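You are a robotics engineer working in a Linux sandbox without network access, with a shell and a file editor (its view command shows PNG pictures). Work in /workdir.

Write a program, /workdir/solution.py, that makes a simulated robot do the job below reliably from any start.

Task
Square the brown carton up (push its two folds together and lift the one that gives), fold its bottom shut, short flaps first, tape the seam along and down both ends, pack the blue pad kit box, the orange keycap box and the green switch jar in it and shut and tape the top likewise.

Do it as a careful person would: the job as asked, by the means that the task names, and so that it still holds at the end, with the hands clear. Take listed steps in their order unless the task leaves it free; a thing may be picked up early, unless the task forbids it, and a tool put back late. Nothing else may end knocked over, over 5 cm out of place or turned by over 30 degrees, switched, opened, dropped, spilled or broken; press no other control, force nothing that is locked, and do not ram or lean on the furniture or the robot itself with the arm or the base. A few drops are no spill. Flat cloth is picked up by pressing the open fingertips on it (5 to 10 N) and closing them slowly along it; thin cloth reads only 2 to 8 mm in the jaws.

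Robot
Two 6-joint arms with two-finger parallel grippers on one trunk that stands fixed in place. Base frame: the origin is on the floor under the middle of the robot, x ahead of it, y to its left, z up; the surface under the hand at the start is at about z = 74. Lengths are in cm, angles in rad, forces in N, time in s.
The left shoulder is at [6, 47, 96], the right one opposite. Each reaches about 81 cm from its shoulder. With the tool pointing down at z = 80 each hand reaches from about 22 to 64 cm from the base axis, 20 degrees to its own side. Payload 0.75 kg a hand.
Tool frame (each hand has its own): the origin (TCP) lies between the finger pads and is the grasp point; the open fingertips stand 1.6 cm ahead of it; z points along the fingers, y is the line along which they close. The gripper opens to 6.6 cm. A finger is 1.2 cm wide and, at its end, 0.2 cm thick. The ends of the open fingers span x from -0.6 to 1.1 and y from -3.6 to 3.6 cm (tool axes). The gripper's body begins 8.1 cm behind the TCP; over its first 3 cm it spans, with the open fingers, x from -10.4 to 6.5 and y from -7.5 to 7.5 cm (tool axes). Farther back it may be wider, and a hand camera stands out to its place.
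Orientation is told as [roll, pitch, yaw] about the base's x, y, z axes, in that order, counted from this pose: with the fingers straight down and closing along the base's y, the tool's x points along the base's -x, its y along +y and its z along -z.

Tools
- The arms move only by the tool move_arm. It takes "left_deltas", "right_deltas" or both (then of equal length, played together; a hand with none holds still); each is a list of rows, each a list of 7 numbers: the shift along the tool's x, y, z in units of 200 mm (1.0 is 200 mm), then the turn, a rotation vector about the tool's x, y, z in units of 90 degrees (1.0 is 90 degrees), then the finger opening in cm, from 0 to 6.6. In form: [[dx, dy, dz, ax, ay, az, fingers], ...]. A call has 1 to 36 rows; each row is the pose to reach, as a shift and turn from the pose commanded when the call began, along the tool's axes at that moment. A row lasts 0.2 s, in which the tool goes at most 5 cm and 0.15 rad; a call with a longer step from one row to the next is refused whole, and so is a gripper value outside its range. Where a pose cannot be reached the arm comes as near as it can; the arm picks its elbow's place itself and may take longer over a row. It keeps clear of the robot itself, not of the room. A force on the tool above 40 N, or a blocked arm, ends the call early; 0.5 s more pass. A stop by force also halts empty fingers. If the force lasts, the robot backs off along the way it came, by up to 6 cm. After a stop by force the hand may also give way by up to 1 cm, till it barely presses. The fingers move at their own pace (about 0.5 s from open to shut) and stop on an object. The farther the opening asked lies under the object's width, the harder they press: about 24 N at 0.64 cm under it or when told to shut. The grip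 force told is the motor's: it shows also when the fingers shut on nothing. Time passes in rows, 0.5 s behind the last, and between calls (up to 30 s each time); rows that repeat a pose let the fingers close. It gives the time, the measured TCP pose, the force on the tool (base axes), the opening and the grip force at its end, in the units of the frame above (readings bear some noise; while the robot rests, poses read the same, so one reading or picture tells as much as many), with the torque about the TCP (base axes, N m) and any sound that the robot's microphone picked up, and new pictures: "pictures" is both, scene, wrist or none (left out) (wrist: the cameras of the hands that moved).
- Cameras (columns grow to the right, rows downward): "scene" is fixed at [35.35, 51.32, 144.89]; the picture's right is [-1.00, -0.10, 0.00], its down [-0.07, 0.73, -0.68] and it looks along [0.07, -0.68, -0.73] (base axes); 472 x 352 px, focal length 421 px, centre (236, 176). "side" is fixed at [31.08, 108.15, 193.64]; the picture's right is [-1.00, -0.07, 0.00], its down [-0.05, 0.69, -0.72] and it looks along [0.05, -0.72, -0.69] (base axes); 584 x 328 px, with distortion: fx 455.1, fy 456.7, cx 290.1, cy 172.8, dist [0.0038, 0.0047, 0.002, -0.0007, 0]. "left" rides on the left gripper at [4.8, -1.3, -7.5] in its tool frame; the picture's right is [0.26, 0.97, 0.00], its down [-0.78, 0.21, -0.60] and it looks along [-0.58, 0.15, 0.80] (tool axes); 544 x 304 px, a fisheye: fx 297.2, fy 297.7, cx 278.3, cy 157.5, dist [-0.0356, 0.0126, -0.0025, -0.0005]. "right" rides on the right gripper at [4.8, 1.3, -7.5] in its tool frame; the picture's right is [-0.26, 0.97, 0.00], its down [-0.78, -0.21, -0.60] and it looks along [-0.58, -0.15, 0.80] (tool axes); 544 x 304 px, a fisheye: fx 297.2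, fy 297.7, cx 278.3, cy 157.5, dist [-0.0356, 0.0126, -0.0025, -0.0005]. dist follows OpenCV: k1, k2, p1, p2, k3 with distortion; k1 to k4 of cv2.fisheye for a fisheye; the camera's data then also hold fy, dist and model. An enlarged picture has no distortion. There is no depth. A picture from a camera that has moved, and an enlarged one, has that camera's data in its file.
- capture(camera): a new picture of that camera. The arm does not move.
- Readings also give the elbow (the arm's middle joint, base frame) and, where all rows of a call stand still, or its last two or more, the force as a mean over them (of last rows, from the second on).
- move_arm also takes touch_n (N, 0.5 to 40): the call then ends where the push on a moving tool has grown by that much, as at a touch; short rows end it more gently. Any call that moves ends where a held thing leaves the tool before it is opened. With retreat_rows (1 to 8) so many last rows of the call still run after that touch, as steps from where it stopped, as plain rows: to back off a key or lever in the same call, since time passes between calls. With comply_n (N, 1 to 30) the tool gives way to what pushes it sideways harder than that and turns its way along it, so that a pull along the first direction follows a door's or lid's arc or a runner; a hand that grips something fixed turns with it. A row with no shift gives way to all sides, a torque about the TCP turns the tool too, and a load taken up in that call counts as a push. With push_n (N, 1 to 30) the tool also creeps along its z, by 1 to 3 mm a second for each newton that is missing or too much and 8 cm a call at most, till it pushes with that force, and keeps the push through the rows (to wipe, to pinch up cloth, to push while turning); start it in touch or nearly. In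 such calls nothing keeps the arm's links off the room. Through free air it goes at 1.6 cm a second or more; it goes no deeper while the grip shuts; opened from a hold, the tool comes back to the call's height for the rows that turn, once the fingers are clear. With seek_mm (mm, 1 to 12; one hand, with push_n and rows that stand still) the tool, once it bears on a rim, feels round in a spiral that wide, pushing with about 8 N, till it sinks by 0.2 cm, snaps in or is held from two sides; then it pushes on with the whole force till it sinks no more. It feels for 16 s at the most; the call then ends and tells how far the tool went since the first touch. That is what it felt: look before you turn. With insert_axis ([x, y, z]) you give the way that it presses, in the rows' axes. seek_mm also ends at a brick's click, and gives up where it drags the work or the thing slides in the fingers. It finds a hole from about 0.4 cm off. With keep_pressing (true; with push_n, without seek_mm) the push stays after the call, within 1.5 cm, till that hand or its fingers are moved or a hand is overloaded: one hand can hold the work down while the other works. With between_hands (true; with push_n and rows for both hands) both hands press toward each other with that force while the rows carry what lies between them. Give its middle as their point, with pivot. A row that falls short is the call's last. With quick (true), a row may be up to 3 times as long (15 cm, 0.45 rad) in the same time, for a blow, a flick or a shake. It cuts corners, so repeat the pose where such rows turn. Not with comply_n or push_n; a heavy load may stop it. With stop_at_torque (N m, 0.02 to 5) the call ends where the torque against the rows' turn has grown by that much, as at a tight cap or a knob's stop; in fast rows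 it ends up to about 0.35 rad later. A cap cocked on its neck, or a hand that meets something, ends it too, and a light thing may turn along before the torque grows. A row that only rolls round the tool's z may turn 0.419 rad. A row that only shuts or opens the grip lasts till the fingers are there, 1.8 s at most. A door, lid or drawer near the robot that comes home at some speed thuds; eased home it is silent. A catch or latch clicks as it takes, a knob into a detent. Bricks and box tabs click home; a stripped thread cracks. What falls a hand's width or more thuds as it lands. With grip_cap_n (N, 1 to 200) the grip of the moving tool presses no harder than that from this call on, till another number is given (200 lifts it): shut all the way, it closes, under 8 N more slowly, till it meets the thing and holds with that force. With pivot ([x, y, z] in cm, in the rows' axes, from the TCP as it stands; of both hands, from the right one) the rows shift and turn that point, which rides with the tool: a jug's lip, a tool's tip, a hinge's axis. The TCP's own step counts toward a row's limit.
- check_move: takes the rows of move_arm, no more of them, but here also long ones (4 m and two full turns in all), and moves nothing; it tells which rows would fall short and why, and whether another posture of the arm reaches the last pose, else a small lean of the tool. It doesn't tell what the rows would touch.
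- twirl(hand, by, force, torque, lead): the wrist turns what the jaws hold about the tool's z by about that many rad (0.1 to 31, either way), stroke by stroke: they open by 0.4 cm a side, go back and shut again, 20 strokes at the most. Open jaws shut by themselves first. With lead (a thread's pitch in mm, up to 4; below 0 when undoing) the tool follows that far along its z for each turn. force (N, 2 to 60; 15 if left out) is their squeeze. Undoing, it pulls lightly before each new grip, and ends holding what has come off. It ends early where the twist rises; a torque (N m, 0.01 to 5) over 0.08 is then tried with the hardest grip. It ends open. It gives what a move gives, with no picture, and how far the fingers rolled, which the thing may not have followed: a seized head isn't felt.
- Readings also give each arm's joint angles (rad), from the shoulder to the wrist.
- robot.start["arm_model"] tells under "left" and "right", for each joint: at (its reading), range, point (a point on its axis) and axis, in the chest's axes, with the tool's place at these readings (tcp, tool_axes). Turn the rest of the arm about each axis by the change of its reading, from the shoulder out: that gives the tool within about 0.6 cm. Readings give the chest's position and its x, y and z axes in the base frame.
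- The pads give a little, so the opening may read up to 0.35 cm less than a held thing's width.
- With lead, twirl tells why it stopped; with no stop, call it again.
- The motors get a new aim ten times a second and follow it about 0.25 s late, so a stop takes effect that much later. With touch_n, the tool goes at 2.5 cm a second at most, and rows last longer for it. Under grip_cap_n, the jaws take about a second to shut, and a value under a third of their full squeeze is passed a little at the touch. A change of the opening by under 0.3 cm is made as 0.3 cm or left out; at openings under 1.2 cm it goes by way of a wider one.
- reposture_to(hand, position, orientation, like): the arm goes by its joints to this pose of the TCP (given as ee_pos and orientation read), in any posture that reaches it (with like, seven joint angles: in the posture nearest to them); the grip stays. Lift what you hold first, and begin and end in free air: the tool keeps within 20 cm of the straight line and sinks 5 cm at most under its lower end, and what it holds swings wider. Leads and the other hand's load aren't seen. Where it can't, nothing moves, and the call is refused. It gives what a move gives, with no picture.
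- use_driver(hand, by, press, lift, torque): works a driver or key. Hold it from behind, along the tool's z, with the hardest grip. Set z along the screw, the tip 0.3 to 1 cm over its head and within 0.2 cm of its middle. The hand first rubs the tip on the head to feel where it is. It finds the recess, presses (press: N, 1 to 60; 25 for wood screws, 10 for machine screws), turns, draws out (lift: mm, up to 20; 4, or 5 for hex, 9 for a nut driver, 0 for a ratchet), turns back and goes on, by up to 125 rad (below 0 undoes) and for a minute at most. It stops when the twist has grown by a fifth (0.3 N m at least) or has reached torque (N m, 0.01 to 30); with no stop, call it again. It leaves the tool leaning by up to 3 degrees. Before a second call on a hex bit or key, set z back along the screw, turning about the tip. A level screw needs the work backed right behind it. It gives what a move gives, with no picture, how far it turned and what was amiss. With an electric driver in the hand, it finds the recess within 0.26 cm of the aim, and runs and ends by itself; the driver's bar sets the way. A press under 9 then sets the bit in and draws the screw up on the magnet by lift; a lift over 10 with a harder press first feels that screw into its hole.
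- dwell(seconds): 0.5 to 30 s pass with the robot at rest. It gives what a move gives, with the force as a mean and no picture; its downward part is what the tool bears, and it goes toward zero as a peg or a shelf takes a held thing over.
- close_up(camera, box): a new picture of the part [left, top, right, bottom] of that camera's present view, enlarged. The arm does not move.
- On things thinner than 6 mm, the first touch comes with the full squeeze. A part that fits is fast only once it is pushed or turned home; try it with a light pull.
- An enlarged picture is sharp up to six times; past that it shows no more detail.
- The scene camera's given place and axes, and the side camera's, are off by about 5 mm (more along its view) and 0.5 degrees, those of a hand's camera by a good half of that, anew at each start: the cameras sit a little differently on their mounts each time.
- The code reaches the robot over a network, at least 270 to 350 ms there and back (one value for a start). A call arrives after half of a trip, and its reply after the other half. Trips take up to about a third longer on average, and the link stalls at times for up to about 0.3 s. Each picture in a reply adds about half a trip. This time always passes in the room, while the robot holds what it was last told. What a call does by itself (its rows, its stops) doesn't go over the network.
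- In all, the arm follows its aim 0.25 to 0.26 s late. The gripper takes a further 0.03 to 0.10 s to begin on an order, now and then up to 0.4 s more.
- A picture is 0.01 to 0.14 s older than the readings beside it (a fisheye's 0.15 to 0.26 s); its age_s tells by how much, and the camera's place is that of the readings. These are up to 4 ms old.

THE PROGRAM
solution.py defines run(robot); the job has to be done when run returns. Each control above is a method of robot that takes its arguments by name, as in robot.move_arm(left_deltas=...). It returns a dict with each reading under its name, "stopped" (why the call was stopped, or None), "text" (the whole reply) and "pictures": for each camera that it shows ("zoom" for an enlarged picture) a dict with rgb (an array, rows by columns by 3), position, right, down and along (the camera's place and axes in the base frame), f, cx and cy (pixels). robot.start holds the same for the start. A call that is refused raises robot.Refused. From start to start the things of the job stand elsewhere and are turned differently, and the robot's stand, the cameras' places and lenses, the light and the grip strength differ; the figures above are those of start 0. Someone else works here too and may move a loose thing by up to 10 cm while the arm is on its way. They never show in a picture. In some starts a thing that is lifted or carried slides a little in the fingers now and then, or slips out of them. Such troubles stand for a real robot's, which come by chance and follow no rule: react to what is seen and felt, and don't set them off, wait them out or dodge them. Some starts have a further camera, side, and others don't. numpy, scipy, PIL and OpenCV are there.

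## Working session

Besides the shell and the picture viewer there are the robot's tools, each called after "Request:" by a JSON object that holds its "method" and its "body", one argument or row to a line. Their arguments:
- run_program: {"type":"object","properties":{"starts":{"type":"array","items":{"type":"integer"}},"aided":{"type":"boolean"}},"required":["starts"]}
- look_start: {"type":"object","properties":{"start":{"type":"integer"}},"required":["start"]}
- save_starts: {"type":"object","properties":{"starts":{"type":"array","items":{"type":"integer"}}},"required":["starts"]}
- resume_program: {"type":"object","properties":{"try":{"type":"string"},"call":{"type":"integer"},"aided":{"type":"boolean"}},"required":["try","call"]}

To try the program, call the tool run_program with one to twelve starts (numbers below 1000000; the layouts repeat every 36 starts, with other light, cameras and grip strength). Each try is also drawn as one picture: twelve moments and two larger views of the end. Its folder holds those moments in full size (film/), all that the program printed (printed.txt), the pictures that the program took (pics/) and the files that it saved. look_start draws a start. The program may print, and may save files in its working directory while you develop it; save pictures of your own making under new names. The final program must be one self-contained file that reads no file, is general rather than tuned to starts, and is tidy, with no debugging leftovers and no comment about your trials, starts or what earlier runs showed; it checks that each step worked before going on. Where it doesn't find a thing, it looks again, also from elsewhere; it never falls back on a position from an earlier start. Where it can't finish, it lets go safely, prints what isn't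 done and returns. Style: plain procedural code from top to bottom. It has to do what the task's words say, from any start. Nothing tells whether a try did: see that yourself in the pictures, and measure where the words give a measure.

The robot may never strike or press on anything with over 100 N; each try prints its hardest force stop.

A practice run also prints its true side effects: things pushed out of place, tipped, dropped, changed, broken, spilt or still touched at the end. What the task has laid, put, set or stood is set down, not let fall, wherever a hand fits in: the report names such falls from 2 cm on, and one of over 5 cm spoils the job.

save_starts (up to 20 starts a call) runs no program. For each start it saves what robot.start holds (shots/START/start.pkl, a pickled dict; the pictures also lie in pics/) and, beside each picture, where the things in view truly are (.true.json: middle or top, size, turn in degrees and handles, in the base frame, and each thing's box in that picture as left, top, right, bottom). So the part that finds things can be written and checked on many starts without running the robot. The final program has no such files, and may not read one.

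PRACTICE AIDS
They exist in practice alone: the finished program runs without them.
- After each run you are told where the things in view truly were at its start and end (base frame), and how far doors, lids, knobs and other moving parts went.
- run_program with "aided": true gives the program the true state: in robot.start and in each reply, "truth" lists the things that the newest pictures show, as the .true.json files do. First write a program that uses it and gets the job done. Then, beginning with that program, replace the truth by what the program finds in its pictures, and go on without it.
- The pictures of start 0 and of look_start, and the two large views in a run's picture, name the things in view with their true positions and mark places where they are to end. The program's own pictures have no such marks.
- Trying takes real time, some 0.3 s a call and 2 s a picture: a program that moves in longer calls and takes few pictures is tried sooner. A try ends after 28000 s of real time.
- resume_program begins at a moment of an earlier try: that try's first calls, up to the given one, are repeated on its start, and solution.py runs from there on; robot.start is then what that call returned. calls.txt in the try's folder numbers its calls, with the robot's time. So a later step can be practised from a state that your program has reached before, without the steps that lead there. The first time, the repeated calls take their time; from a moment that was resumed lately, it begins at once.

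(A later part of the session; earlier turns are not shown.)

Request:
{"method": "run_program", "body": {
  "starts": [191,197,199,201,202,203,204,205,206,207],
  "aided": true
}}

```text
start 191: the program ran to its end; ended at 2107 s after 1394 calls; force stops 0; side effects: none; picture: runs/090_start191/film.png
truly, at the start (base frame, cm): brown carton middle [40.8, -8.8, 74.2], turned -103.0 degrees; blue pad kit box middle [26.4, 14.6, 75.9], turned -97.0 degrees; brown carton inside top [36.5, -7.8, 81.8], turned -103.0 degrees; orange keycap box middle [36.5, 20.3, 75.3], turned -96.0 degrees; green switch jar middle [49.9, 14.7, 76.2], turned -107.0 degrees; brown carton back wall middle [37.5, -23.5, 75.1], turned to 178.0 degrees (shut 90.0, open 0.0); brown carton back bottom flap middle [28.8, -21.5, 75.1], turned to 0.0 degrees (shut 90.0, open 0.0); brown carton back top flap middle [46.2, -25.4, 75.1], turned to 0.0 degrees (shut 90.0, open 0.0); brown carton left wall middle [41.6, -5.4, 74.8], turned to 2.0 degrees (shut 90.0, open 0.0); brown carton front bottom flap middle [32.1, -6.9, 74.2], turned to 0.0 degrees (shut 90.0, open 0.0); brown carton front top flap middle [49.5, -10.8, 74.2], turned to 0.0 degrees (shut 90.0, open 0.0); brown carton left bottom flap middle [33.3, -3.5, 74.8], turned to 0.0 degrees (shut 90.0, open 0.0); brown carton left top flap middle [49.9, -7.3, 74.8], turned to 0.0 degrees (shut 90.0, open 0.0); leaflet middle [66.8, -2.7, 87.3], turned -85.0 degrees; red tape gun middle [50.4, -50.0, 76.9], turned -13.0 degrees; green plug middle [38.4, 43.5, 74.5], turned -90.0 degrees
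truly, at the end (base frame, cm): brown carton middle [36.6, 5.2, 79.2], turned -8.0 degrees; brown carton front top flap middle [36.0, 1.4, 84.3], turned to 90.3 degrees (shut 90.0, open 0.0); brown carton back top flap middle [35.1, -6.3, 84.3], turned to 90.2 degrees (shut 90.0, open 0.0); brown carton left top flap middle [28.3, -1.3, 83.9], turned to 90.0 degrees (shut 90.0, open 0.0); brown carton back wall middle [34.6, -10.1, 79.2], turned to 90.9 degrees (shut 90.0, open 0.0); green plug middle [38.4, 43.5, 74.5], turned -90.0 degrees; green cable middle [28.8, 48.5, 74.3]; brown carton left wall middle [24.5, -0.9, 79.2], turned to 89.1 degrees (shut 90.0, open 0.0); brown carton right top flap middle [42.9, -3.5, 83.9], turned to 90.0 degrees (shut 90.0, open 0.0); red tape gun middle [50.3, -49.3, 76.9], turned -8.0 degrees; green plug middle [38.4, 53.5, 74.5], turned -90.0 degrees
truly, parts that move: brown carton back wall turns from 90 (shut) to 0 (open) degrees: 178 at the start, 45 to 178 on the way, 90.9 at the end; brown carton back bottom flap turns from 90 (shut) to 0 (open) degrees: 0 at the start, -4.1 to 90.3 on the way, 90 at the end; brown carton back top flap turns from 90 (shut) to 0 (open) degrees: 0 at the start, -65.7 to 90.3 on the way, 90.2 at the end; brown carton left wall turns from 90 (shut) to 0 (open) degrees: 2 at the start, 2 to 135 on the way, 89.1 at the end; brown carton front bottom flap turns from 90 (shut) to 0 (open) degrees: 0 at the start, -3.2 to 90.3 on the way, 90 at the end; brown carton front top flap turns from 90 (shut) to 0 (open) degrees: 0 at the start, -67.4 to 90.3 on the way, 90.3 at the end; brown carton left bottom flap turns from 90 (shut) to 0 (open) degrees: 0 at the start, 0 to 151.9 on the way, 89.7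 at the end; brown carton left top flap turns from 90 (shut) to 0 (open) degrees: 0 at the start, -3 to 149.1 on the way, 90 at the end
The carton is packed, shut and taped.

start 197: the program ran to its end; ended at 2118 s after 1375 calls; force stops 0; side effects: none; picture: runs/090_start197/film.png
truly, at the start (base frame, cm): brown carton middle [42.3, -9.0, 74.2], turned -90.0 degrees; blue pad kit box middle [33.9, 12.7, 75.9], turned 105.0 degrees; brown carton inside top [37.8, -9.0, 81.8], turned -90.0 degrees; orange keycap box middle [46.3, 13.1, 75.3], turned 72.0 degrees; green switch jar middle [55.3, 14.0, 76.2], turned -90.0 degrees; brown carton back bottom flap middle [33.4, -24.0, 75.1], turned to 0.0 degrees (shut 90.0, open 0.0); brown carton front bottom flap middle [33.4, -9.0, 74.2], turned to 0.0 degrees (shut 90.0, open 0.0); brown carton left bottom flap middle [33.8, -5.5, 74.8], turned to 0.0 degrees (shut 90.0, open 0.0); brown carton right bottom flap middle [33.8, -27.5, 74.4], turned to -0.0 degrees (shut 90.0, open 0.0); brown carton back wall middle [42.3, -24.0, 75.1], turned to 178.0 degrees (shut 90.0, open 0.0); brown carton left wall middle [42.3, -5.5, 74.8], turned to 2.0 degrees (shut 90.0, open 0.0); brown carton right wall middle [42.3, -27.5, 74.4], turned to 2.0 degrees (shut 90.0, open 0.0); brown carton back top flap middle [51.2, -24.0, 75.1], turned to 0.0 degrees (shut 90.0, open 0.0); brown carton front top flap middle [51.2, -9.0, 74.2], turned to 0.0 degrees (shut 90.0, open 0.0); brown carton left top flap middle [50.8, -5.5, 74.8], turned to 0.0 degrees (shut 90.0, open 0.0); green plug middle [43.4, 43.5, 74.5], turned -90.0 degrees
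truly, at the end (base frame, cm): brown carton middle [37.1, 6.3, 79.2], turned -10.0 degrees; brown carton front top flap middle [36.4, 2.5, 84.3], turned to 90.3 degrees (shut 90.0, open 0.0); brown carton left top flap middle [28.5, 0.0, 83.9], turned to 90.0 degrees (shut 90.0, open 0.0); brown carton back top flap middle [35.1, -5.1, 84.3], turned to 90.3 degrees (shut 90.0, open 0.0); brown carton back wall middle [34.5, -8.9, 79.2], turned to 90.1 degrees (shut 90.0, open 0.0); brown carton left wall middle [24.7, 0.6, 79.2], turned to 89.9 degrees (shut 90.0, open 0.0); green plug middle [43.4, 43.5, 74.5], turned -90.0 degrees; brown carton right top flap middle [43.0, -2.5, 83.9], turned to 90.0 degrees (shut 90.0, open 0.0); red tape gun middle [45.6, -48.7, 76.9], turned -19.0 degrees; brown carton front bottom flap middle [36.4, 2.5, 74.2], turned to 90.0 degrees (shut 90.0, open 0.0)
truly, parts that move: brown carton back bottom flap turns from 90 (shut) to 0 (open) degrees: 0 at the start, -2.7 to 90.3 on the way, 90 at the end; brown carton front bottom flap turns from 90 (shut) to 0 (open) degrees: 0 at the start, -2.4 to 90.3 on the way, 90 at the end; brown carton left bottom flap turns from 90 (shut) to 0 (open) degrees: 0 at the start, 0 to 146.8 on the way, 89.7 at the end; brown carton right bottom flap turns from 90 (shut) to 0 (open) degrees: -0 at the start, -0 to 152 on the way, 89.7 at the end; brown carton back wall turns from 90 (shut) to 0 (open) degrees: 178 at the start, 45 to 178 on the way, 90.1 at the end; brown carton left wall turns from 90 (shut) to 0 (open) degrees: 2 at the start, 2 to 135 on the way, 89.9 at the end; brown carton right wall turns from 90 (shut) to 0 (open) degrees: 2 at the start, 2 to 135 on the way, 89.9 at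 the end; brown carton back top flap turns from 90 (shut) to 0 (open) degrees: 0 at the start, -65.1 to 90.3 on the way, 90.3 at the end
The carton is packed, shut and taped.

start 199: the program ran to its end; ended at 2126 s after 1406 calls; force stops 0; side effects: none; picture: runs/090_start199/film.png
truly, at the start (base frame, cm): brown carton middle [48.2, -4.4, 74.2], turned -87.0 degrees; blue pad kit box middle [47.6, 16.2, 75.9], turned 89.0 degrees; brown carton inside top [43.8, -4.7, 81.8], turned -87.0 degrees; orange keycap box middle [57.3, 15.6, 75.3], turned 97.0 degrees; green switch jar middle [66.1, 15.2, 76.2], turned -113.0 degrees; brown carton back bottom flap middle [40.2, -19.9, 75.1], turned to 0.0 degrees (shut 90.0, open 0.0); brown carton front bottom flap middle [39.4, -4.9, 74.2], turned to 0.0 degrees (shut 90.0, open 0.0); brown carton left bottom flap middle [39.5, -1.4, 74.8], turned to 0.0 degrees (shut 90.0, open 0.0); brown carton back wall middle [49.1, -19.4, 75.1], turned to 178.0 degrees (shut 90.0, open 0.0); brown carton left wall middle [48.0, -0.9, 74.8], turned to 2.0 degrees (shut 90.0, open 0.0); brown carton back top flap middle [57.9, -18.9, 75.1], turned to 0.0 degrees (shut 90.0, open 0.0); brown carton front top flap middle [57.1, -3.9, 74.2], turned to 0.0 degrees (shut 90.0, open 0.0); brown carton left top flap middle [56.5, -0.4, 74.8], turned to 0.0 degrees (shut 90.0, open 0.0); green plug middle [53.4, 48.5, 74.5], turned -90.0 degrees
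truly, at the end (base frame, cm): brown carton middle [43.9, 5.1, 79.2], turned -22.0 degrees; brown carton left top flap middle [34.3, 0.8, 83.9], turned to 90.0 degrees (shut 90.0, open 0.0); brown carton front top flap middle [42.4, 1.5, 84.3], turned to 90.3 degrees (shut 90.0, open 0.0); brown carton left wall middle [30.8, 2.2, 79.2], turned to 88.5 degrees (shut 90.0, open 0.0); brown carton back top flap middle [39.8, -5.8, 84.3], turned to 90.2 degrees (shut 90.0, open 0.0); brown carton back wall middle [38.4, -9.3, 79.2], turned to 91.5 degrees (shut 90.0, open 0.0); brown carton right top flap middle [47.9, -5.0, 83.9], turned to 90.0 degrees (shut 90.0, open 0.0)
truly, parts that move: brown carton back bottom flap turns from 90 (shut) to 0 (open) degrees: 0 at the start, -2.6 to 90.3 on the way, 90 at the end; brown carton front bottom flap turns from 90 (shut) to 0 (open) degrees: 0 at the start, -3.7 to 90.3 on the way, 90 at the end; brown carton left bottom flap turns from 90 (shut) to 0 (open) degrees: 0 at the start, 0 to 150.2 on the way, 89.7 at the end; brown carton back wall turns from 90 (shut) to 0 (open) degrees: 178 at the start, 45 to 178 on the way, 91.5 at the end; brown carton left wall turns from 90 (shut) to 0 (open) degrees: 2 at the start, 2 to 135 on the way, 88.5 at the end; brown carton back top flap turns from 90 (shut) to 0 (open) degrees: 0 at the start, -71.6 to 90.3 on the way, 90.2 at the end; brown carton front top flap turns from 90 (shut) to 0 (open) degrees: 0 at the start, -73.6 to 90.3 on the way, 90.3 at the end; brown carton left top flap turns from 90 (shut) to 0 (open) degrees: 0 at the start, 0 to 149.2 on the way, 90 at the end
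The carton is packed, shut and taped.

start 201: the program ran to its end; ended at 2916 s after 1955 calls; force stops 3, the hardest at 52 N; side effects: none; picture: runs/090_start201/film.png
truly, at the start (base frame, cm): brown carton middle [32.3, -5.3, 74.2], turned -89.0 degrees; blue pad kit box middle [26.2, 12.6, 75.9], turned 170.0 degrees; brown carton inside top [27.8, -5.4, 81.8], turned -89.0 degrees; orange keycap box middle [40.6, 23.0, 75.3], turned -61.0 degrees; green switch jar middle [50.3, 14.0, 76.2], turned -90.0 degrees; brown carton left bottom flap middle [23.7, -1.9, 74.8], turned to 0.0 degrees (shut 90.0, open 0.0); brown carton left wall middle [32.2, -1.8, 74.8], turned to 2.0 degrees (shut 90.0, open 0.0); brown carton front bottom flap middle [23.4, -5.5, 74.2], turned to 0.0 degrees (shut 90.0, open 0.0); brown carton left top flap middle [40.7, -1.7, 74.8], turned to 0.0 degrees (shut 90.0, open 0.0); brown carton back wall middle [32.5, -20.3, 75.1], turned to 178.0 degrees (shut 90.0, open 0.0); brown carton back bottom flap middle [23.6, -20.4, 75.1], turned to 0.0 degrees (shut 90.0, open 0.0); brown carton front top flap middle [41.1, -5.2, 74.2], turned to 0.0 degrees (shut 90.0, open 0.0); brown carton right bottom flap middle [24.0, -24.0, 74.4], turned to -0.0 degrees (shut 90.0, open 0.0); brown carton right wall middle [32.5, -23.9, 74.4], turned to 2.0 degrees (shut 90.0, open 0.0); brown carton back top flap middle [41.3, -20.2, 75.1], turned to 0.0 degrees (shut 90.0, open 0.0); brown carton right top flap middle [41.0, -23.7, 74.4], turned to -0.0 degrees (shut 90.0, open 0.0)
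truly, at the end (base frame, cm): brown carton middle [37.3, 4.7, 79.2], turned -17.0 degrees; brown carton front top flap middle [36.2, 1.1, 84.3], turned to 90.3 degrees (shut 90.0, open 0.0); brown carton left top flap middle [28.0, -0.4, 83.9], turned to 90.0 degrees (shut 90.0, open 0.0); brown carton back top flap middle [33.9, -6.3, 84.3], turned to 90.3 degrees (shut 90.0, open 0.0); brown carton back wall middle [32.7, -9.9, 79.2], turned to 90.2 degrees (shut 90.0, open 0.0); green plug middle [38.4, 43.5, 74.5], turned -90.0 degrees; brown carton left wall middle [24.3, 0.7, 79.2], turned to 89.8 degrees (shut 90.0, open 0.0); red tape gun middle [40.9, -48.3, 76.9], turned -19.0 degrees; green cable middle [28.8, 48.5, 74.3]; brown carton right top flap middle [42.1, -4.8, 83.9], turned to 90.0 degrees (shut 90.0, open 0.0); brown carton back bottom flap middle [33.9, -6.3, 74.2], turned to 90.0 degrees (shut 90.0, open 0.0); brown carton right wall middle [45.7, -5.9, 79.2], turned to 89.8 degrees (shut 90.0, open 0.0); green plug middle [38.4, 53.5, 74.5], turned -90.0 degrees; second keyboard half middle [49.8, 48.7, 76.1], turned -90.0 degrees
truly, parts that move: brown carton left bottom flap turns from 90 (shut) to 0 (open) degrees: 0 at the start, 0 to 149.3 on the way, 89.7 at the end; brown carton left wall turns from 90 (shut) to 0 (open) degrees: 2 at the start, 2 to 135 on the way, 89.8 at the end; brown carton front bottom flap turns from 90 (shut) to 0 (open) degrees: 0 at the start, -4.1 to 90.3 on the way, 90 at the end; brown carton left top flap turns from 90 (shut) to 0 (open) degrees: 0 at the start, -2.4 to 142.1 on the way, 90 at the end; brown carton back wall turns from 90 (shut) to 0 (open) degrees: 178 at the start, 45 to 178 on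 the way, 90.2 at the end; brown carton back bottom flap turns from 90 (shut) to 0 (open) degrees: 0 at the start, -3.6 to 90.3 on the way, 90 at the end; brown carton front top flap turns from 90 (shut) to 0 (open) degrees: 0 at the start, -62.8 to 90.3 on the way, 90.3 at the end; brown carton right bottom flap turns from 90 (shut) to 0 (open) degrees: -0 at the start, -0.1 to 149.5 on the way, 89.8 at the end
The carton is packed, shut and taped.

start 202: the program ran to its end; ended at 1693 s after 1083 calls; force stops 1, the hardest at 45 N; side effects: none; picture: runs/090_start202/film.png
truly, at the start (base frame, cm): brown carton middle [38.0, -5.5, 74.2], turned -104.0 degrees; blue pad kit box middle [33.1, 16.5, 75.9], turned -94.0 degrees; brown carton inside top [33.7, -4.5, 81.8], turned -104.0 degrees; orange keycap box middle [45.2, 17.8, 75.3], turned 76.0 degrees; green switch jar middle [55.1, 12.4, 76.2], turned -73.0 degrees; brown carton back wall middle [34.4, -20.1, 75.1], turned to 178.0 degrees (shut 90.0, open 0.0); brown carton back bottom flap middle [25.8, -18.0, 75.1], turned to 0.0 degrees (shut 90.0, open 0.0); brown carton back top flap middle [43.1, -22.2, 75.1], turned to 0.0 degrees (shut 90.0, open 0.0); brown carton front bottom flap middle [29.4, -3.4, 74.2], turned to 0.0 degrees (shut 90.0, open 0.0); brown carton left wall middle [38.8, -2.1, 74.8], turned to 2.0 degrees (shut 90.0, open 0.0); brown carton left bottom flap middle [30.6, -0.1, 74.8], turned to 0.0 degrees (shut 90.0, open 0.0); brown carton front top flap middle [46.6, -7.6, 74.2], turned to 0.0 degrees (shut 90.0, open 0.0); brown carton left top flap middle [47.1, -4.1, 74.8], turned to 0.0 degrees (shut 90.0, open 0.0); leaflet middle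 [66.8, -19.0, 87.3], turned -92.0 degrees; green plug middle [43.4, 43.5, 74.5], turned -90.0 degrees; green cable middle [33.8, 48.5, 74.3]
truly, at the end (base frame, cm): brown carton middle [33.0, -12.6, 86.6], turned -20.0 degrees; blue pad kit box middle [34.3, 25.6, 75.9], turned -1.0 degrees; brown carton inside top [35.6, -5.3, 91.1], turned -20.0 degrees; orange keycap box middle [49.2, 24.0, 75.3], turned 89.0 degrees; green switch jar middle [42.2, 35.3, 76.3], turned -43.0 degrees; brown carton front bottom flap middle [34.3, -9.0, 91.7], turned to 90.3 degrees (shut 90.0, open 0.0); brown carton right bottom flap middle [42.9, -7.8, 91.3], turned to 90.4 degrees (shut 90.0, open 0.0); brown carton left bottom flap middle [28.9, -3.1, 91.3], turned to 90.0 degrees (shut 90.0, open 0.0); brown carton back bottom flap middle [37.5, -1.9, 91.7], turned to 90.3 degrees (shut 90.0, open 0.0); brown carton back wall middle [38.9, 1.7, 86.6], turned to 92.5 degrees (shut 90.0, open 0.0); brown carton left wall middle [25.4, -1.6, 86.6], turned to 87.5 degrees (shut 90.0, open 0.0); brown carton front top flap middle [33.0, -12.5, 77.8], turned to 0.6 degrees (shut 90.0, open 0.0); brown carton right wall middle [46.4, -9.3, 86.6], turned to 87.5 degrees (shut 90.0, open 0.0); green cable middle [33.8, 48.5, 74.3]; green plug middle [43.4, 43.5, 74.5], turned -90.0 degrees; brown carton back top flap middle [38.8, 1.6, 77.8], turned to 0.5 degrees (shut 90.0, open 0.0)
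truly, parts that move: brown carton back wall turns from 90 (shut) to 0 (open) degrees: 178 at the start, 45 to 178 on the way, 92.5 at the end; brown carton back bottom flap turns from 90 (shut) to 0 (open) degrees: 0 at the start, -10.4 to 90.4 on the way, 90.3 at the end; brown carton back top flap turns from 90 (shut) to 0 (open) degrees: 0 at the start, -5.6 to 4.6 on the way, 0.5 at the end; brown carton front bottom flap turns from 90 (shut) to 0 (open) degrees: 0 at the start, -10.4 to 90.4 on the way, 90.3 at the end; brown carton left wall turns from 90 (shut) to 0 (open) degrees: 2 at the start, 2 to 135 on the way, 87.5 at the end; brown carton left bottom flap turns from 90 (shut) to 0 (open) degrees: 0 at the start, 0 to 145.3 on the way, 90 at the end; brown carton front top flap turns from 90 (shut) to 0 (open) degrees: 0 at the start, -2.3 to 4.3 on the way, 0.6 at the end; brown carton left top flap turns from 90 (shut) to 0 (open) degrees: 0 at the start, 0 to 0 on the way, 0 at the end
Not done: the tape gun is not picked up, and the steps after that are not done

start 203: the program ran to its end; ended at 2249 s after 1541 calls; force stops 0; side effects: none; picture: runs/090_start203/film.png
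truly, at the start (base frame, cm): brown carton middle [39.0, -12.4, 74.2], turned -96.0 degrees; blue pad kit box middle [27.4, 15.3, 75.9], turned 24.0 degrees; brown carton inside top [34.5, -11.9, 81.8], turned -96.0 degrees; orange keycap box middle [40.5, 8.4, 75.3], turned 106.0 degrees; green switch jar middle [53.6, 9.3, 76.2], turned -113.0 degrees; brown carton back wall middle [37.3, -27.3, 75.1], turned to 178.0 degrees (shut 90.0, open 0.0); brown carton left wall middle [39.4, -8.9, 74.8], turned to 2.0 degrees (shut 90.0, open 0.0); brown carton back bottom flap middle [28.5, -26.3, 75.1], turned to 0.0 degrees (shut 90.0, open 0.0); brown carton front bottom flap middle [30.1, -11.4, 74.2], turned to 0.0 degrees (shut 90.0, open 0.0); brown carton back top flap middle [46.1, -28.3, 75.1], turned to 0.0 degrees (shut 90.0, open 0.0); brown carton left bottom flap middle [30.9, -8.0, 74.8], turned to 0.0 degrees (shut 90.0, open 0.0); brown carton front top flap middle [47.8, -13.4, 74.2], turned to 0.0 degrees (shut 90.0, open 0.0); brown carton left top flap middle [47.8, -9.9, 74.8], turned to 0.0 degrees (shut 90.0, open 0.0); leaflet middle [66.0, -19.7, 87.3], turned -100.0 degrees; green plug middle [38.4, 38.5, 74.5], turned -90.0 degrees; red tape gun middle [40.9, -52.1, 76.9], turned 0.0 degrees
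truly, at the end (base frame, cm): brown carton middle [38.7, 5.0, 79.2], turned -19.0 degrees; brown carton left top flap middle [29.3, 0.2, 83.9], turned to 90.0 degrees (shut 90.0, open 0.0); brown carton front top flap middle [37.5, 1.4, 84.3], turned to 90.3 degrees (shut 90.0, open 0.0); green plug middle [38.4, 38.5, 74.5], turned -90.0 degrees; green cable middle [28.8, 43.5, 74.3]; brown carton back top flap middle [35.0, -5.9, 84.3], turned to 90.3 degrees (shut 90.0, open 0.0); brown carton back wall middle [33.8, -9.5, 79.2], turned to 90.2 degrees (shut 90.0, open 0.0); brown carton left wall middle [25.7, 1.4, 79.2], turned to 89.8 degrees (shut 90.0, open 0.0); red tape gun middle [39.3, -51.5, 76.9], turned 8.0 degrees; brown carton right top flap middle [43.2, -4.6, 83.9], turned to 90.0 degrees (shut 90.0, open 0.0); green plug middle [38.4, 48.5, 74.5], turned -90.0 degrees; second keyboard half middle [49.8, 43.7, 76.1], turned -90.0 degrees; blue plug middle [38.1, 53.2, 74.4], turned -90.0 degrees; brown carton front bottom flap middle [37.5, 1.4, 74.2], turned to 90.0 degrees (shut 90.0, open 0.0); brown carton right wall middle [46.8, -5.9, 79.2], turned to 89.8 degrees (shut 90.0, open 0.0)
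truly, parts that move: brown carton back wall turns from 90 (shut) to 0 (open) degrees: 178 at the start, 45 to 178 on the way, 90.2 at the end; brown carton left wall turns from 90 (shut) to 0 (open) degrees: 2 at the start, 2 to 135 on the way, 89.8 at the end; brown carton back bottom flap turns from 90 (shut) to 0 (open) degrees: 0 at the start, -4.5 to 90.3 on the way, 90 at the end; brown carton front bottom flap turns from 90 (shut) to 0 (open) degrees: 0 at the start, -5.1 to 90.4 on the way, 90 at the end; brown carton back top flap turns from 90 (shut) to 0 (open) degrees: 0 at the start, -67.6 to 90.3 on the way, 90.3 at the end; brown carton left bottom flap turns from 90 (shut) to 0 (open) degrees: 0 at the start, 0 to 147.3 on the way, 89.7 at the end; brown carton front top flap turns from 90 (shut) to 0 (open) degrees: 0 at the start, -64.7 to 90.3 on the way, 90.3 at the end; brown carton left top flap turns from 90 (shut) to 0 (open) degrees: 0 at the start, -2 to 145.9 on the way, 90 at the end
The carton is packed, shut and taped.

start 204: the program ran to its end; ended at 4491 s after 2829 calls; force stops 25, the hardest at 53 N; side effects: none; picture: runs/090_start204/film.png
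truly, at the start (base frame, cm): brown carton middle [40.2, 1.9, 74.2], turned -109.0 degrees; blue pad kit box middle [25.4, 14.1, 75.9], turned -89.0 degrees; brown carton inside top [36.0, 3.3, 81.8], turned -109.0 degrees; orange keycap box middle [37.5, 28.2, 75.3], turned 43.0 degrees; green switch jar middle [53.1, 15.5, 76.2], turned -97.0 degrees; brown carton back bottom flap middle [27.0, -9.5, 75.1], turned to 0.0 degrees (shut 90.0, open 0.0); brown carton back wall middle [35.4, -12.4, 75.1], turned to 178.0 degrees (shut 90.0, open 0.0); brown carton front bottom flap middle [31.8, 4.7, 74.2], turned to 0.0 degrees (shut 90.0, open 0.0); brown carton left bottom flap middle [33.3, 7.9, 74.8], turned to 0.0 degrees (shut 90.0, open 0.0); brown carton back top flap middle [43.9, -15.2, 75.1], turned to 0.0 degrees (shut 90.0, open 0.0); brown carton left wall middle [41.3, 5.2, 74.8], turned to 2.0 degrees (shut 90.0, open 0.0); brown carton front top flap middle [48.6, -1.0, 74.2], turned to 0.0 degrees (shut 90.0, open 0.0); brown carton left top flap middle [49.4, 2.5, 74.8], turned to 0.0 degrees (shut 90.0, open 0.0); green plug middle [38.4, 48.5, 74.5], turned -90.0 degrees
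truly, at the end (base frame, cm): brown carton middle [33.8, -10.6, 79.2], turned 171.0 degrees; brown carton front top flap middle [34.4, -6.8, 84.3], turned to 90.3 degrees (shut 90.0, open 0.0); brown carton back top flap middle [35.9, 0.8, 84.3], turned to 90.3 degrees (shut 90.0, open 0.0); brown carton right top flap middle [27.9, -1.9, 83.9], turned to 90.0 degrees (shut 90.0, open 0.0); brown carton back wall middle [36.5, 4.6, 79.2], turned to 89.1 degrees (shut 90.0, open 0.0); brown carton right wall middle [24.1, -1.3, 79.2], turned to 90.9 degrees (shut 90.0, open 0.0); brown carton left top flap middle [42.4, -4.1, 83.9], turned to 90.0 degrees (shut 90.0, open 0.0); red tape gun middle [45.8, -47.9, 76.9], turned -17.0 degrees; green cable middle [28.8, 53.5, 74.3]; brown carton back bottom flap middle [35.9, 0.8, 74.2], turned to 90.0 degrees (shut 90.0, open 0.0)
truly, parts that move: brown carton back bottom flap turns from 90 (shut) to 0 (open) degrees: 0 at the start, -1.6 to 90.3 on the way, 90 at the end; brown carton back wall turns from 90 (shut) to 0 (open) degrees: 178 at the start, 45 to 178 on the way, 89.1 at the end; brown carton front bottom flap turns from 90 (shut) to 0 (open) degrees: 0 at the start, -1.5 to 90.3 on the way, 90 at the end; brown carton left bottom flap turns from 90 (shut) to 0 (open) degrees: 0 at the start, 0 to 145.8 on the way, 89.7 at the end; brown carton back top flap turns from 90 (shut) to 0 (open) degrees: 0 at the start, -74.6 to 90.3 on the way, 90.3 at the end; brown carton left wall turns from 90 (shut) to 0 (open) degrees: 2 at the start, 2 to 135 on the way, 90.9 at the end; brown carton front top flap turns from 90 (shut) to 0 (open) degrees: 0 at the start, -66.5 to 90.3 on the way, 90.3 at the end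; brown carton left top flap turns from 90 (shut) to 0 (open) degrees: 0 at the start, 0 to 140.7 on the way, 90 at the end
Not done: the top's far end is not wholly taped; the top's near end is not wholly taped

start 205: the program ran to its end; ended at 2143 s after 1392 calls; force stops 0; side effects: none; picture: runs/090_start205/film.png
truly, at the start (base frame, cm): brown carton middle [43.5, -15.7, 74.2], turned -74.0 degrees; blue pad kit box middle [37.7, 16.5, 75.9], turned -83.0 degrees; brown carton inside top [39.2, -16.9, 81.8], turned -74.0 degrees; orange keycap box middle [46.6, 14.6, 75.3], turned -78.0 degrees; green switch jar middle [57.1, 8.9, 76.2], turned -105.0 degrees; brown carton left bottom flap middle [34.3, -14.6, 74.8], turned to 0.0 degrees (shut 90.0, open 0.0); brown carton front bottom flap middle [34.9, -18.1, 74.2], turned to 0.0 degrees (shut 90.0, open 0.0); brown carton back bottom flap middle [39.0, -32.5, 75.1], turned to 0.0 degrees (shut 90.0, open 0.0); brown carton left wall middle [42.5, -12.3, 74.8], turned to 2.0 degrees (shut 90.0, open 0.0); brown carton back wall middle [47.6, -30.1, 75.1], turned to 178.0 degrees (shut 90.0, open 0.0); brown carton left top flap middle [50.7, -10.0, 74.8], turned to 0.0 degrees (shut 90.0, open 0.0); brown carton front top flap middle [52.0, -13.2, 74.2], turned to 0.0 degrees (shut 90.0, open 0.0); brown carton back top flap middle [56.1, -27.6, 75.1], turned to 0.0 degrees (shut 90.0, open 0.0); green plug middle [48.4, 38.5, 74.5], turned -90.0 degrees; green cable middle [38.8, 43.5, 74.3]
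truly, at the end (base frame, cm): brown carton middle [38.0, 5.7, 79.2], turned -15.0 degrees; brown carton front top flap middle [37.0, 2.1, 84.3], turned to 90.3 degrees (shut 90.0, open 0.0); brown carton left top flap middle [28.9, 0.3, 83.9], turned to 90.0 degrees (shut 90.0, open 0.0); brown carton back top flap middle [35.0, -5.4, 84.3], turned to 90.3 degrees (shut 90.0, open 0.0); brown carton back wall middle [34.0, -9.1, 79.2], turned to 90.2 degrees (shut 90.0, open 0.0); brown carton left wall middle [25.2, 1.3, 79.2], turned to 89.8 degrees (shut 90.0, open 0.0); green cable middle [38.8, 43.5, 74.3]; brown carton right top flap middle [43.1, -3.6, 83.9], turned to 90.0 degrees (shut 90.0, open 0.0); green plug middle [48.4, 38.5, 74.5], turned -90.0 degrees
truly, parts that move: brown carton left bottom flap turns from 90 (shut) to 0 (open) degrees: 0 at the start, 0 to 153.7 on the way, 89.7 at the end; brown carton front bottom flap turns from 90 (shut) to 0 (open) degrees: 0 at the start, 0 to 90.3 on the way, 90 at the end; brown carton back bottom flap turns from 90 (shut) to 0 (open) degrees: 0 at the start, 0 to 90.3 on the way, 90 at the end; brown carton left wall turns from 90 (shut) to 0 (open) degrees: 2 at the start, 2 to 135 on the way, 89.8 at the end; brown carton back wall turns from 90 (shut) to 0 (open) degrees: 178 at the start, 45 to 178 on the way, 90.2 at the end; brown carton left top flap turns from 90 (shut) to 0 (open) degrees: 0 at the start, 0 to 144.8 on the way, 90 at the end; brown carton front top flap turns from 90 (shut) to 0 (open) degrees: 0 at the start, -65.6 to 90.3 on the way, 90.3 at the end; brown carton back top flap turns from 90 (shut) to 0 (open) degrees: 0 at the start, -59.7 to 90.3 on the way, 90.3 at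 the end
The carton is packed, shut and taped.

start 206: the program ran to its end; ended at 2213 s after 1483 calls; force stops 1, the hardest at 45 N; side effects: none; picture: runs/090_start206/film.png
truly, at the start (base frame, cm): brown carton middle [33.5, -1.1, 74.2], turned -70.0 degrees; blue pad kit box middle [27.6, 18.2, 75.9], turned 156.0 degrees; brown carton inside top [29.3, -2.6, 81.8], turned -70.0 degrees; orange keycap box middle [39.3, 23.5, 75.3], turned -93.0 degrees; green switch jar middle [46.9, 19.3, 76.2], turned -95.0 degrees; brown carton back wall middle [38.6, -15.2, 75.1], turned to 178.0 degrees (shut 90.0, open 0.0); brown carton back bottom flap middle [30.3, -18.2, 75.1], turned to 0.0 degrees (shut 90.0, open 0.0); green plug middle [38.4, 48.5, 74.5], turned -90.0 degrees; brown carton left wall middle [32.3, 2.2, 74.8], turned to 2.0 degrees (shut 90.0, open 0.0); brown carton front bottom flap middle [25.1, -4.1, 74.2], turned to 0.0 degrees (shut 90.0, open 0.0); brown carton left bottom flap middle [24.3, -0.7, 74.8], turned to 0.0 degrees (shut 90.0, open 0.0); brown carton back top flap middle [47.0, -12.1, 75.1], turned to 0.0 degrees (shut 90.0, open 0.0); second keyboard half middle [49.8, 53.7, 76.1], turned -90.0 degrees; brown carton front top flap middle [41.8, 2.0, 74.2], turned to 0.0 degrees (shut 90.0, open 0.0); brown carton left top flap middle [40.3, 5.1, 74.8], turned to 0.0 degrees (shut 90.0, open 0.0); green plug middle [38.4, 58.5, 74.5], turned -90.0 degrees
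truly, at the end (base frame, cm): brown carton middle [38.8, 5.1, 79.2], turned -18.0 degrees; brown carton left top flap middle [29.4, 0.1, 83.9], turned to 90.0 degrees (shut 90.0, open 0.0); brown carton front top flap middle [37.7, 1.5, 84.3], turned to 90.3 degrees (shut 90.0, open 0.0); brown carton back top flap middle [35.3, -5.9, 84.3], turned to 90.3 degrees (shut 90.0, open 0.0); brown carton back wall middle [34.1, -9.5, 79.2], turned to 90.0 degrees (shut 90.0, open 0.0); red tape gun middle [38.8, -48.2, 76.9], turned -33.0 degrees; brown carton left wall middle [25.8, 1.2, 79.2], turned to 90.0 degrees (shut 90.0, open 0.0); brown carton right top flap middle [43.5, -4.4, 83.9], turned to 90.0 degrees (shut 90.0, open 0.0); green plug middle [38.4, 48.5, 74.5], turned -90.0 degrees; green cable middle [28.8, 53.5, 74.3]
truly, parts that move: brown carton back wall turns from 90 (shut) to 0 (open) degrees: 178 at the start, 45 to 178 on the way, 90 at the end; brown carton back bottom flap turns from 90 (shut) to 0 (open) degrees: 0 at the start, -7.1 to 90.4 on the way, 90 at the end; brown carton left wall turns from 90 (shut) to 0 (open) degrees: 2 at the start, 2 to 135 on the way, 90 at the end; brown carton front bottom flap turns from 90 (shut) to 0 (open) degrees: 0 at the start, -9.3 to 90.4 on the way, 90 at the end; brown carton left bottom flap turns from 90 (shut) to 0 (open) degrees: 0 at the start, 0 to 149.9 on the way, 89.7 at the end; brown carton back top flap turns from 90 (shut) to 0 (open) degrees: 0 at the start, -74 to 90.3 on the way, 90.3 at the end; brown carton front top flap turns from 90 (shut) to 0 (open) degrees: 0 at the start, -69.5 to 90.3 on the way, 90.3 at the end; brown carton left top flap turns from 90 (shut) to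 0 (open) degrees: 0 at the start, -1.8 to 144.1 on the way, 90 at the end
The carton is packed, shut and taped.

start 207: the program ran to its end; ended at 2114 s after 1438 calls; force stops 0; side effects: none; picture: runs/090_start207/film.png
truly, at the start (base frame, cm): brown carton middle [41.9, -18.0, 74.2], turned -88.0 degrees; blue pad kit box middle [36.2, 13.1, 75.9], turned -99.0 degrees; brown carton inside top [37.5, -18.2, 81.8], turned -88.0 degrees; orange keycap box middle [45.4, 4.3, 75.3], turned -103.0 degrees; green switch jar middle [55.3, 9.0, 76.2], turned -90.0 degrees; brown carton left bottom flap middle [33.3, -14.8, 74.8], turned to 0.0 degrees (shut 90.0, open 0.0); brown carton front bottom flap middle [33.1, -18.4, 74.2], turned to 0.0 degrees (shut 90.0, open 0.0); brown carton left wall middle [41.8, -14.5, 74.8], turned to 2.0 degrees (shut 90.0, open 0.0); brown carton back bottom flap middle [33.7, -33.3, 75.1], turned to 0.0 degrees (shut 90.0, open 0.0); brown carton back wall middle [42.6, -33.0, 75.1], turned to 178.0 degrees (shut 90.0, open 0.0); brown carton left top flap middle [50.3, -14.1, 74.8], turned to 0.0 degrees (shut 90.0, open 0.0); brown carton front top flap middle [50.8, -17.6, 74.2], turned to 0.0 degrees (shut 90.0, open 0.0); brown carton back top flap middle [51.4, -32.6, 75.1], turned to 0.0 degrees (shut 90.0, open 0.0); red tape gun middle [44.3, -52.0, 76.9], turned -10.0 degrees; leaflet middle [73.3, -20.0, 87.3], turned -90.0 degrees
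truly, at the end (base frame, cm): brown carton middle [36.9, 5.9, 79.2], turned -12.0 degrees; brown carton front top flap middle [36.1, 2.1, 84.3], turned to 90.3 degrees (shut 90.0, open 0.0); brown carton left top flap middle [28.2, -0.2, 83.9], turned to 90.0 degrees (shut 90.0, open 0.0); brown carton back top flap middle [34.6, -5.5, 84.3], turned to 90.3 degrees (shut 90.0, open 0.0); green cable middle [33.8, 43.5, 74.3]; brown carton back wall middle [33.8, -9.2, 79.2], turned to 90.1 degrees (shut 90.0, open 0.0); green plug middle [43.4, 38.5, 74.5], turned -90.0 degrees; brown carton left wall middle [24.4, 0.6, 79.2], turned to 89.9 degrees (shut 90.0, open 0.0); red tape gun middle [42.9, -51.8, 76.9], turned -2.0 degrees; brown carton right top flap middle [42.6, -3.1, 83.9], turned to 90.0 degrees (shut 90.0, open 0.0); green plug middle [43.4, 48.5, 74.5], turned -90.0 degrees
truly, parts that move: brown carton left bottom flap turns from 90 (shut) to 0 (open) degrees: 0 at the start, 0 to 149.3 on the way, 89.7 at the end; brown carton front bottom flap turns from 90 (shut) to 0 (open) degrees: 0 at the start, -5.7 to 90.3 on the way, 90 at the end; brown carton left wall turns from 90 (shut) to 0 (open) degrees: 2 at the start, 2 to 135 on the way, 89.9 at the end; brown carton back bottom flap turns from 90 (shut) to 0 (open) degrees: 0 at the start, -6.4 to 90.3 on the way, 90 at the end; brown carton back wall turns from 90 (shut) to 0 (open) degrees: 178 at the start, 45 to 178 on the way, 90.1 at the end; brown carton left top flap turns from 90 (shut) to 0 (open) degrees: 0 at the start, -1.9 to 143.5 on the way, 90 at the end; brown carton front top flap turns from 90 (shut) to 0 (open) degrees: 0 at the start, -68.5 to 90.3 on the way, 90.3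 at the end; brown carton back top flap turns from 90 (shut) to 0 (open) degrees: 0 at the start, -67.4 to 90.3 on the way, 90.3 at the end
The carton is packed, shut and taped.
```

```bash
cd /workdir; sed -n '/== ready/,$p' runs/090_start202/log.txt | grep -v TEXT | cut -c1-170 | head -120
```

```text
== ready call 552 t=856
  #29 gun (array([ 51.7, -51.5]), -4, 0) err [-0.8  0. ] 2 tilt 0
  #30 gun (array([ 54.2, -52.7]), -3, 0) err [ 1.7 -1.2] 3 tilt 0
  #31 gun (array([ 54.4, -52.2]), -2, 0) err [ 1.9 -0.7] 4 tilt 0
  gun up r p=[ 48.8 -53.8  86.2] err=[-0.3  0.  -0.8] F=[ 1.  1. -9.] o=2.18 g=32.7
  #32 side 0.98 [13.2  0.1  3.7 -0.7 13. ] share 0.79 err [ 0.1  1.1  0.4 -1.6  0.7]
  #33 side 0.94 [15.  -0.1  1.7 -0.8 17.5] share 0.73 err [-0.2  1.3  0.5 -2.8 -0.5]
  hold l p=[27.8 -4.1 95. ] err=[ 0.  -0.4  2.7] F=[-3. -1. 22.] o=4.22 g=8.3
== taped call 611 t=959
  LIMIT 623 right [5] [ 46.3 -52.9  93.7] [-0.2, 0.23, 1.69, 0.11, 1.23, 3.01] 44.5
  #34 gun (array([ 50.8, -51.8]), -9, 0) None
   gun off home [-2.1  0. ] -3
  #35 standing [ 33.4  -4.9 -20.2  89.1  90.   85.7  41.7  44.7] share 0.71
       err [-0.5  0.2  0.9 -1.7 -0.5 -1.3 -0.1 -2.4] w [-0. -0. -1.]
closed: t=1007 c=[33.9 -5.1 86.6] az=159 w=[-0. -0. -1.] baB=47 frB=42 leB=87 leW=89 riB=90 
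missing ['seam']
== closed call 644 t=1007
placed? [-1.6  1.1] -6
  press l p=[28.4  2.5 93.8] err=[ 0.2 -0.5  1.8] F=[-2.  2. 20.] o=0.0 g=26.4
  press r p=[ 38.9 -12.2  93.6] err=[0.1 0.5 1.8] F=[-1.  1. 20.] o=0.0 g=25.7
  dragged l p=[29.2  0.6 93.8] err=[ 0.4 -0.4  1.8] F=[-4. 11. 14.] o=0.0 g=25.7
  dragged r p=[ 41.7 -12.5  93.6] err=[0.2 0.4 1.8] F=[-9. -7. 15.] o=0.0 g=26.1
  #36 standing [35.5 -6.  -9.6 87.3 91.3 86.6 50.6 49.4] share 0.74
       err [-0.4  0.3  0.9 -5.3  0.8 -2.5 -2.3 -3.3] w [-0. -0. -1.]
placed? [0.5 0. ] 4
== ready call 675 t=1051
  #37 gun (array([ 50.7, -51.9]), -9, 0) err [-0.9 -0.4] 2 tilt 0
  #38 gun (array([ 53.3, -52.7]), -7, 0) err [ 1.7 -1.2] 4 tilt 0
  #39 gun (array([ 52. , -51.9]), -6, 0) err [ 0.4 -0.4] 5 tilt 0
  STOPPED 699 stopped in row 5 (right hand): the force on the tool passed its limit at 45 N (the readings are from after the
  gun up r p=[ 47.5 -53.6  80.4] err=[ 0. -0.  0.] F=[-0. -1.  3.] o=4.99 g=0.0
  #40 gun (array([ 51.8, -52. ]), -9, 0) err [-0.7 -0.4] 2 tilt 0
  #41 gun (array([ 54.3, -52.6]), -8, 0) err [ 1.8 -1. ] 3 tilt 0
  #42 gun (array([ 53.6, -51.9]), -7, 0) err [ 1.1 -0.3] 4 tilt 0
  gun up r p=[ 48.4 -53.   86.2] err=[-0.2  0.1 -0.8] F=[  4.  -0. -10.] o=2.18 g=32.1
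  #43 side 0.92 [13.7  1.   2.7 -2.8 12.9] share 0.81 err [-0.4  1.1  0.4 -2.1 -1.2]
  #44 side 0.91 [15.1 -0.2  1.4  0.  17.9] share 0.71 err [-0.   1.1  0.7 -2.4 -0.2]
  hold l p=[28.7 -4.9 94.1] err=[-0.1 -0.3  1.8] F=[-0. -3. 10.] o=3.9 g=0.2
  #45 front [14.8 -2.1  1.   5.6 17.8] share 0.00 err [-0.5 -1.2  0.1  3.  -0.8]
  #46 front [14.3  0.8  0.6 -4.7 17. ] share 0.00 err [-0.9  0.1 -0.1 -2.9 -1.5]
  hover e=[-0.4 -0.2  0.8] F=[-10.  -9. -10.] roller [15.1  0.2  1.7  1.9 19.3] box [ 0.5 -0.7 -0.2]
== hover call 774 t=1192
  wall e=[ 1.7 -1.   0.5] F=[15.  7.  0.] roller [12.5  0.3 -5.9  2.  12.6] box [ 0.3 -0.9 -0.7]
     rips 8.7 0.8 1 2 3
  on e=[ 0.1 -0.5  2.7] F=[ 2. -1.  5.] roller [ 9.7  1.1  1.  -0.6 13.2] box [ 0.2 -0.9 -0.7]
  #47 front [ 8.6  0.9  1.1 -3.7 12. ] share 0.00 err [-1.1 -0.   0.1 -3.7 -1.3]
  along e=[ 0.2 -0.3  2.8] F=[ 5.  4. 10.] roller [ 3.9 -0.   1.   1.3 13. ] box [ 0.2 -0.9 -0.7]
  along e=[ 0.4 -0.4  3.1] F=[ 4.  3. 12.] roller [-7.1 -0.7  1.   1.9 13.1] box [ 0.2 -0.9 -0.7]
== taped call 796 t=1239
  LIMIT 808 right [5] [ 46.3 -52.9  93.7] [-0.2, 0.23, 1.69, 0.11, 1.23, 3.01] 44.5
  #48 gun (array([ 51.7, -51.5]), -3, 0) err [-0.8  0.1] 2 tilt 0
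   gun off home [-1.3  0.3] 2
  #49 standing [35.  -6.4 -9.4 86.4 90.  90.  90.  90. ] share 0.74
       err [-0.5  0.3  1.  -6.1 -0.4  0.  -0.4 -0.3] w [-0. -0. -1.]
   marks 28 29 29 27 | 86 84 82 81 80 80 79 78 76 74 72 69 67 64 61 71 82 81 81 80 80 80 42 2 | 0 0 0 0
closed: t=1299 c=[35.5 -6.7 86.6] az=170 w=[-0. -0. -1.] baB=90 frB=90 leB=90 leW=88 riB=90 
missing ['seam', 'near end']
== closed call 835 t=1299
placed? [-0.  -0.4] -175
  press l p=[43.4 -1.8 93.9] err=[0.3 0.1 1.2] F=[ 0. -2. 11.] o=0.0 g=23.8
  press r p=[ 27.1 -10.2  93.5] err=[-0.   0.2  0.7] F=[-1. -2. 14.] o=0.0 g=23.5
  dragged l p=[36.1  3.7 93.9] err=[ 0.5 -0.1  1.2] F=[ 8. -8.  5.] o=0.0 g=24.2
  dragged r p=[ 34.2 -14.4  93.5] err=[-0.5  0.8  0.6] F=[-8. -3.  6.] o=0.0 g=23.1
  #51 standing [  35.1   -5.8 -135.4   87.3   90.    90.    90.    90. ] share 0.76
       err [-0.5  0.3  0.8 -5.2  0.  -0.4 -0.3 -0.3] w [-0. -0. -1.]
placed? [0.1 0.2] -121
  press l p=[37.2  3.8 93.8] err=[ 0.3 -0.   0.6] F=[ 1. -2.  9.] o=0.0 g=26.0
  press r p=[ 33.2 -15.1  93.7] err=[-0.   0.1  0.9] F=[-3. -5. 17.] o=0.0 g=25.9
  dragged l p=[28.8  0.5 93.8] err=[0.9 0.2 0.6] F=[-1. 10.  4.] o=0.0 g=26.3
  dragged r p=[ 42.6 -12.4  93.6] err=[ 0.5 -0.2  0.8] F=[-8. -8.  8.] o=0.0 g=25.6
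  #52 standing [ 34.9  -5.2 -79.7  88.1  90.   90.   90.   90. ] share 0.77
       err [-1.   0.5  0.5 -4.4  0.  -0.4 -0.3 -0.3] w [-0. -0. -1.]
placed? [-0.1  0.8] -66
  press l p=[38.6  3.7 93.8] err=[ 0.3 -0.1  0.9] F=[ 1.  1. 10.] o=0.0 g=25.9
  press r p=[ 31.4 -13.9  93.7] err=[0.1 0.1 0.9] F=[ 0. -2. 10.] o=0.0 g=25.8
  dragged l p=[29.4  1.1 93.8] err=[ 0.8 -0.   0.9] F=[-2.  9.  4.] o=0.0 g=26.2
  dragged r p=[ 41.7 -13.   93.6] err=[ 0.2 -0.2  0.8] F=[-8. -7.  4.] o=0.0 g=25.4
  #53 standing [ 35.4  -5.1 -19.   88.1  90.   90.   90.   90. ] share 0.75
       err [-0.5  0.4  0.9 -4.4  0.  -0.4 -0.3 -0.3] w [-0. -0. -1.]
placed? [0.4 0.9] -5
== ready call 919 t=1424
  #54 gun (array([ 51.7, -51.3]), -3, 0) err [-0.8  0.3] 2 tilt 0
  #55 gun (array([ 54.3, -52.8]), -2, 0) err [ 1.8 -1.2] 3 tilt 0
  gun up r p=[ 46.5 -52.8  86.8] err=[ 0.2 -0.1 -0.1] F=[-3.  1.  1.] o=4.99 g=0.1
  LIMIT 937 right [5] [ 46.3 -52.8  98.3] [-0.18, 0.19, 1.59, 0.07, 1.38, 3.0] 46.5
  #56 gun (array([ 51.8, -51.3]), -3, 0) err [-0.7  0.3] 2 tilt 0
  #57 gun (array([ 54.3, -52.8]), -2, 0) err [ 1.8 -1.2] 3 tilt 0
  gun up r p=[ 46.2 -52.6  86.7] err=[-0.2  0.1 -0.2] F=[-1.  0.  2.] o=4.99 g=0.1
  LIMIT 953 right [5] [ 46.4 -52.7  98.3] [-0.18, 0.19, 1.58, 0.07, 1.38, 3.01] 46.6
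  #58 gun (array([ 51.7, -51.3]), -3, 0) err [-0.8  0.3] 2 tilt 0
  #59 gun (array([ 54.3, -52.8]), -2, 0) err [ 1.8 -1.2] 3 tilt 0
  gun up r p=[ 46.3 -52.8  86.8] err=[-0.   0.  -0.1] F=[-2.  1.  2.] o=4.99 g=0.1
  LIMIT 969 right [5] [ 46.3 -52.8  98.3] [-0.18, 0.19, 1.59, 0.07, 1.38, 3.0] 46.5
  #60 gun (array([ 51.6, -51.3]), -3, 0) err [-0.9  0.3] 2 tilt 0
  #61 gun (array([ 54.3, -52.8]), -2, 0) err [ 1.8 -1.2] 3 tilt 0
  gun up r p=[ 46.2 -52.8  86.6] err=[-0.   0.  -0.3] F=[-2.  1.  2.] o=4.99 g=0.0
  LIMIT 985 right [5] [ 46.3 -52.8  98.3] [-0.18, 0.19, 1.59, 0.07, 1.38, 3.0] 46.5
  #62 gun (array([ 51.7, -51.3]), -3, 0) err [-0.8  0.3] 2 tilt 0
  #63 gun (array([ 54.3, -52.7]), -2, 0) err [ 1.8 -1.1] 3 tilt 0
  gun up r p=[ 46.1 -52.8  86.9] err=[-0.1 -0.  -0. ] F=[ 6. -1. -3.] o=4.99 g=0.0
  LIMIT 1004 right [5] [ 46.3 -52.8  98.3] [-0.18, 0.19, 1.59, 0.07, 1.38, 3.0] 46.5
  #64 gun (array([ 51.7, -51.3]), -3, 0) err [-0.8  0.3] 2 tilt 0
  #65 gun (array([ 54.3, -52.8]), -2, 0) err [ 1.8 -1.2] 3 tilt 0
  gun up r p=[ 46.5 -52.8  86.8] err=[ 0.1 -0.  -0.1] F=[-5.  1.  1.] o=4.99 g=0.1
  LIMIT 1022 right [5] [ 46.3 -52.8  98.3] [-0.18, 0.19, 1.58, 0.07, 1.38, 3.0] 46.6
  #66 gun (array([ 51.7, -51.3]), -3, 0) err [-0.8  0.3] 2 tilt 0
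  #67 gun (array([ 54.3, -52.8]), -2, 0) err [ 1.8 -1.2] 3 tilt 0
  gun up r p=[ 46.2 -52.7  86.7] err=[-0.1  0.  -0.2] F=[-4.  0.  2.] o=4.99 g=0.0
  LIMIT 1038 right [5] [ 46.3 -52.7  98.3] [-0.18, 0.19, 1.59, 0.07, 1.38, 3.01] 46.5
  #68 gun (array([ 51.6, -51.3]), -3, 0) err [-0.9  0.3] 2 tilt 0
  #69 gun (array([ 54.4, -52.8]), -2, 0) err [ 1.9 -1.2] 3 tilt 0
  gun up r p=[ 46.2 -52.6  86.8] err=[ 0.   0.1 -0.1] F=[1. 0. 2.] o=4.99 g=0.0
  LIMIT 1054 right [5] [ 46.2 -52.8  98.3] [-0.18, 0.19, 1.59, 0.07, 1.37, 3.0] 46.5
  #70 gun (array([ 51.7, -51.3]), -3, 0) err [-0.8  0.3] 2 tilt 0
  #71 gun (array([ 54.3, -52.8]), -2, 0) err [ 1.8 -1.2] 3 tilt 0
  gun up r p=[ 46.5 -52.8  86.9] err=[ 0.1 -0.   0. ] F=[-1.  1. -2.] o=4.99 g=0.2
  LIMIT 1071 right [5] [ 46.3 -52.7  98.3] [-0.18, 0.19, 1.58, 0.07, 1.38, 3.0] 46.6
  #72 gun (array([ 51.7, -51.3]), -3, 0) err [-0.8  0.3] 2 tilt 0
END ['the tape gun is not picked up, and the steps after that are not done']
```

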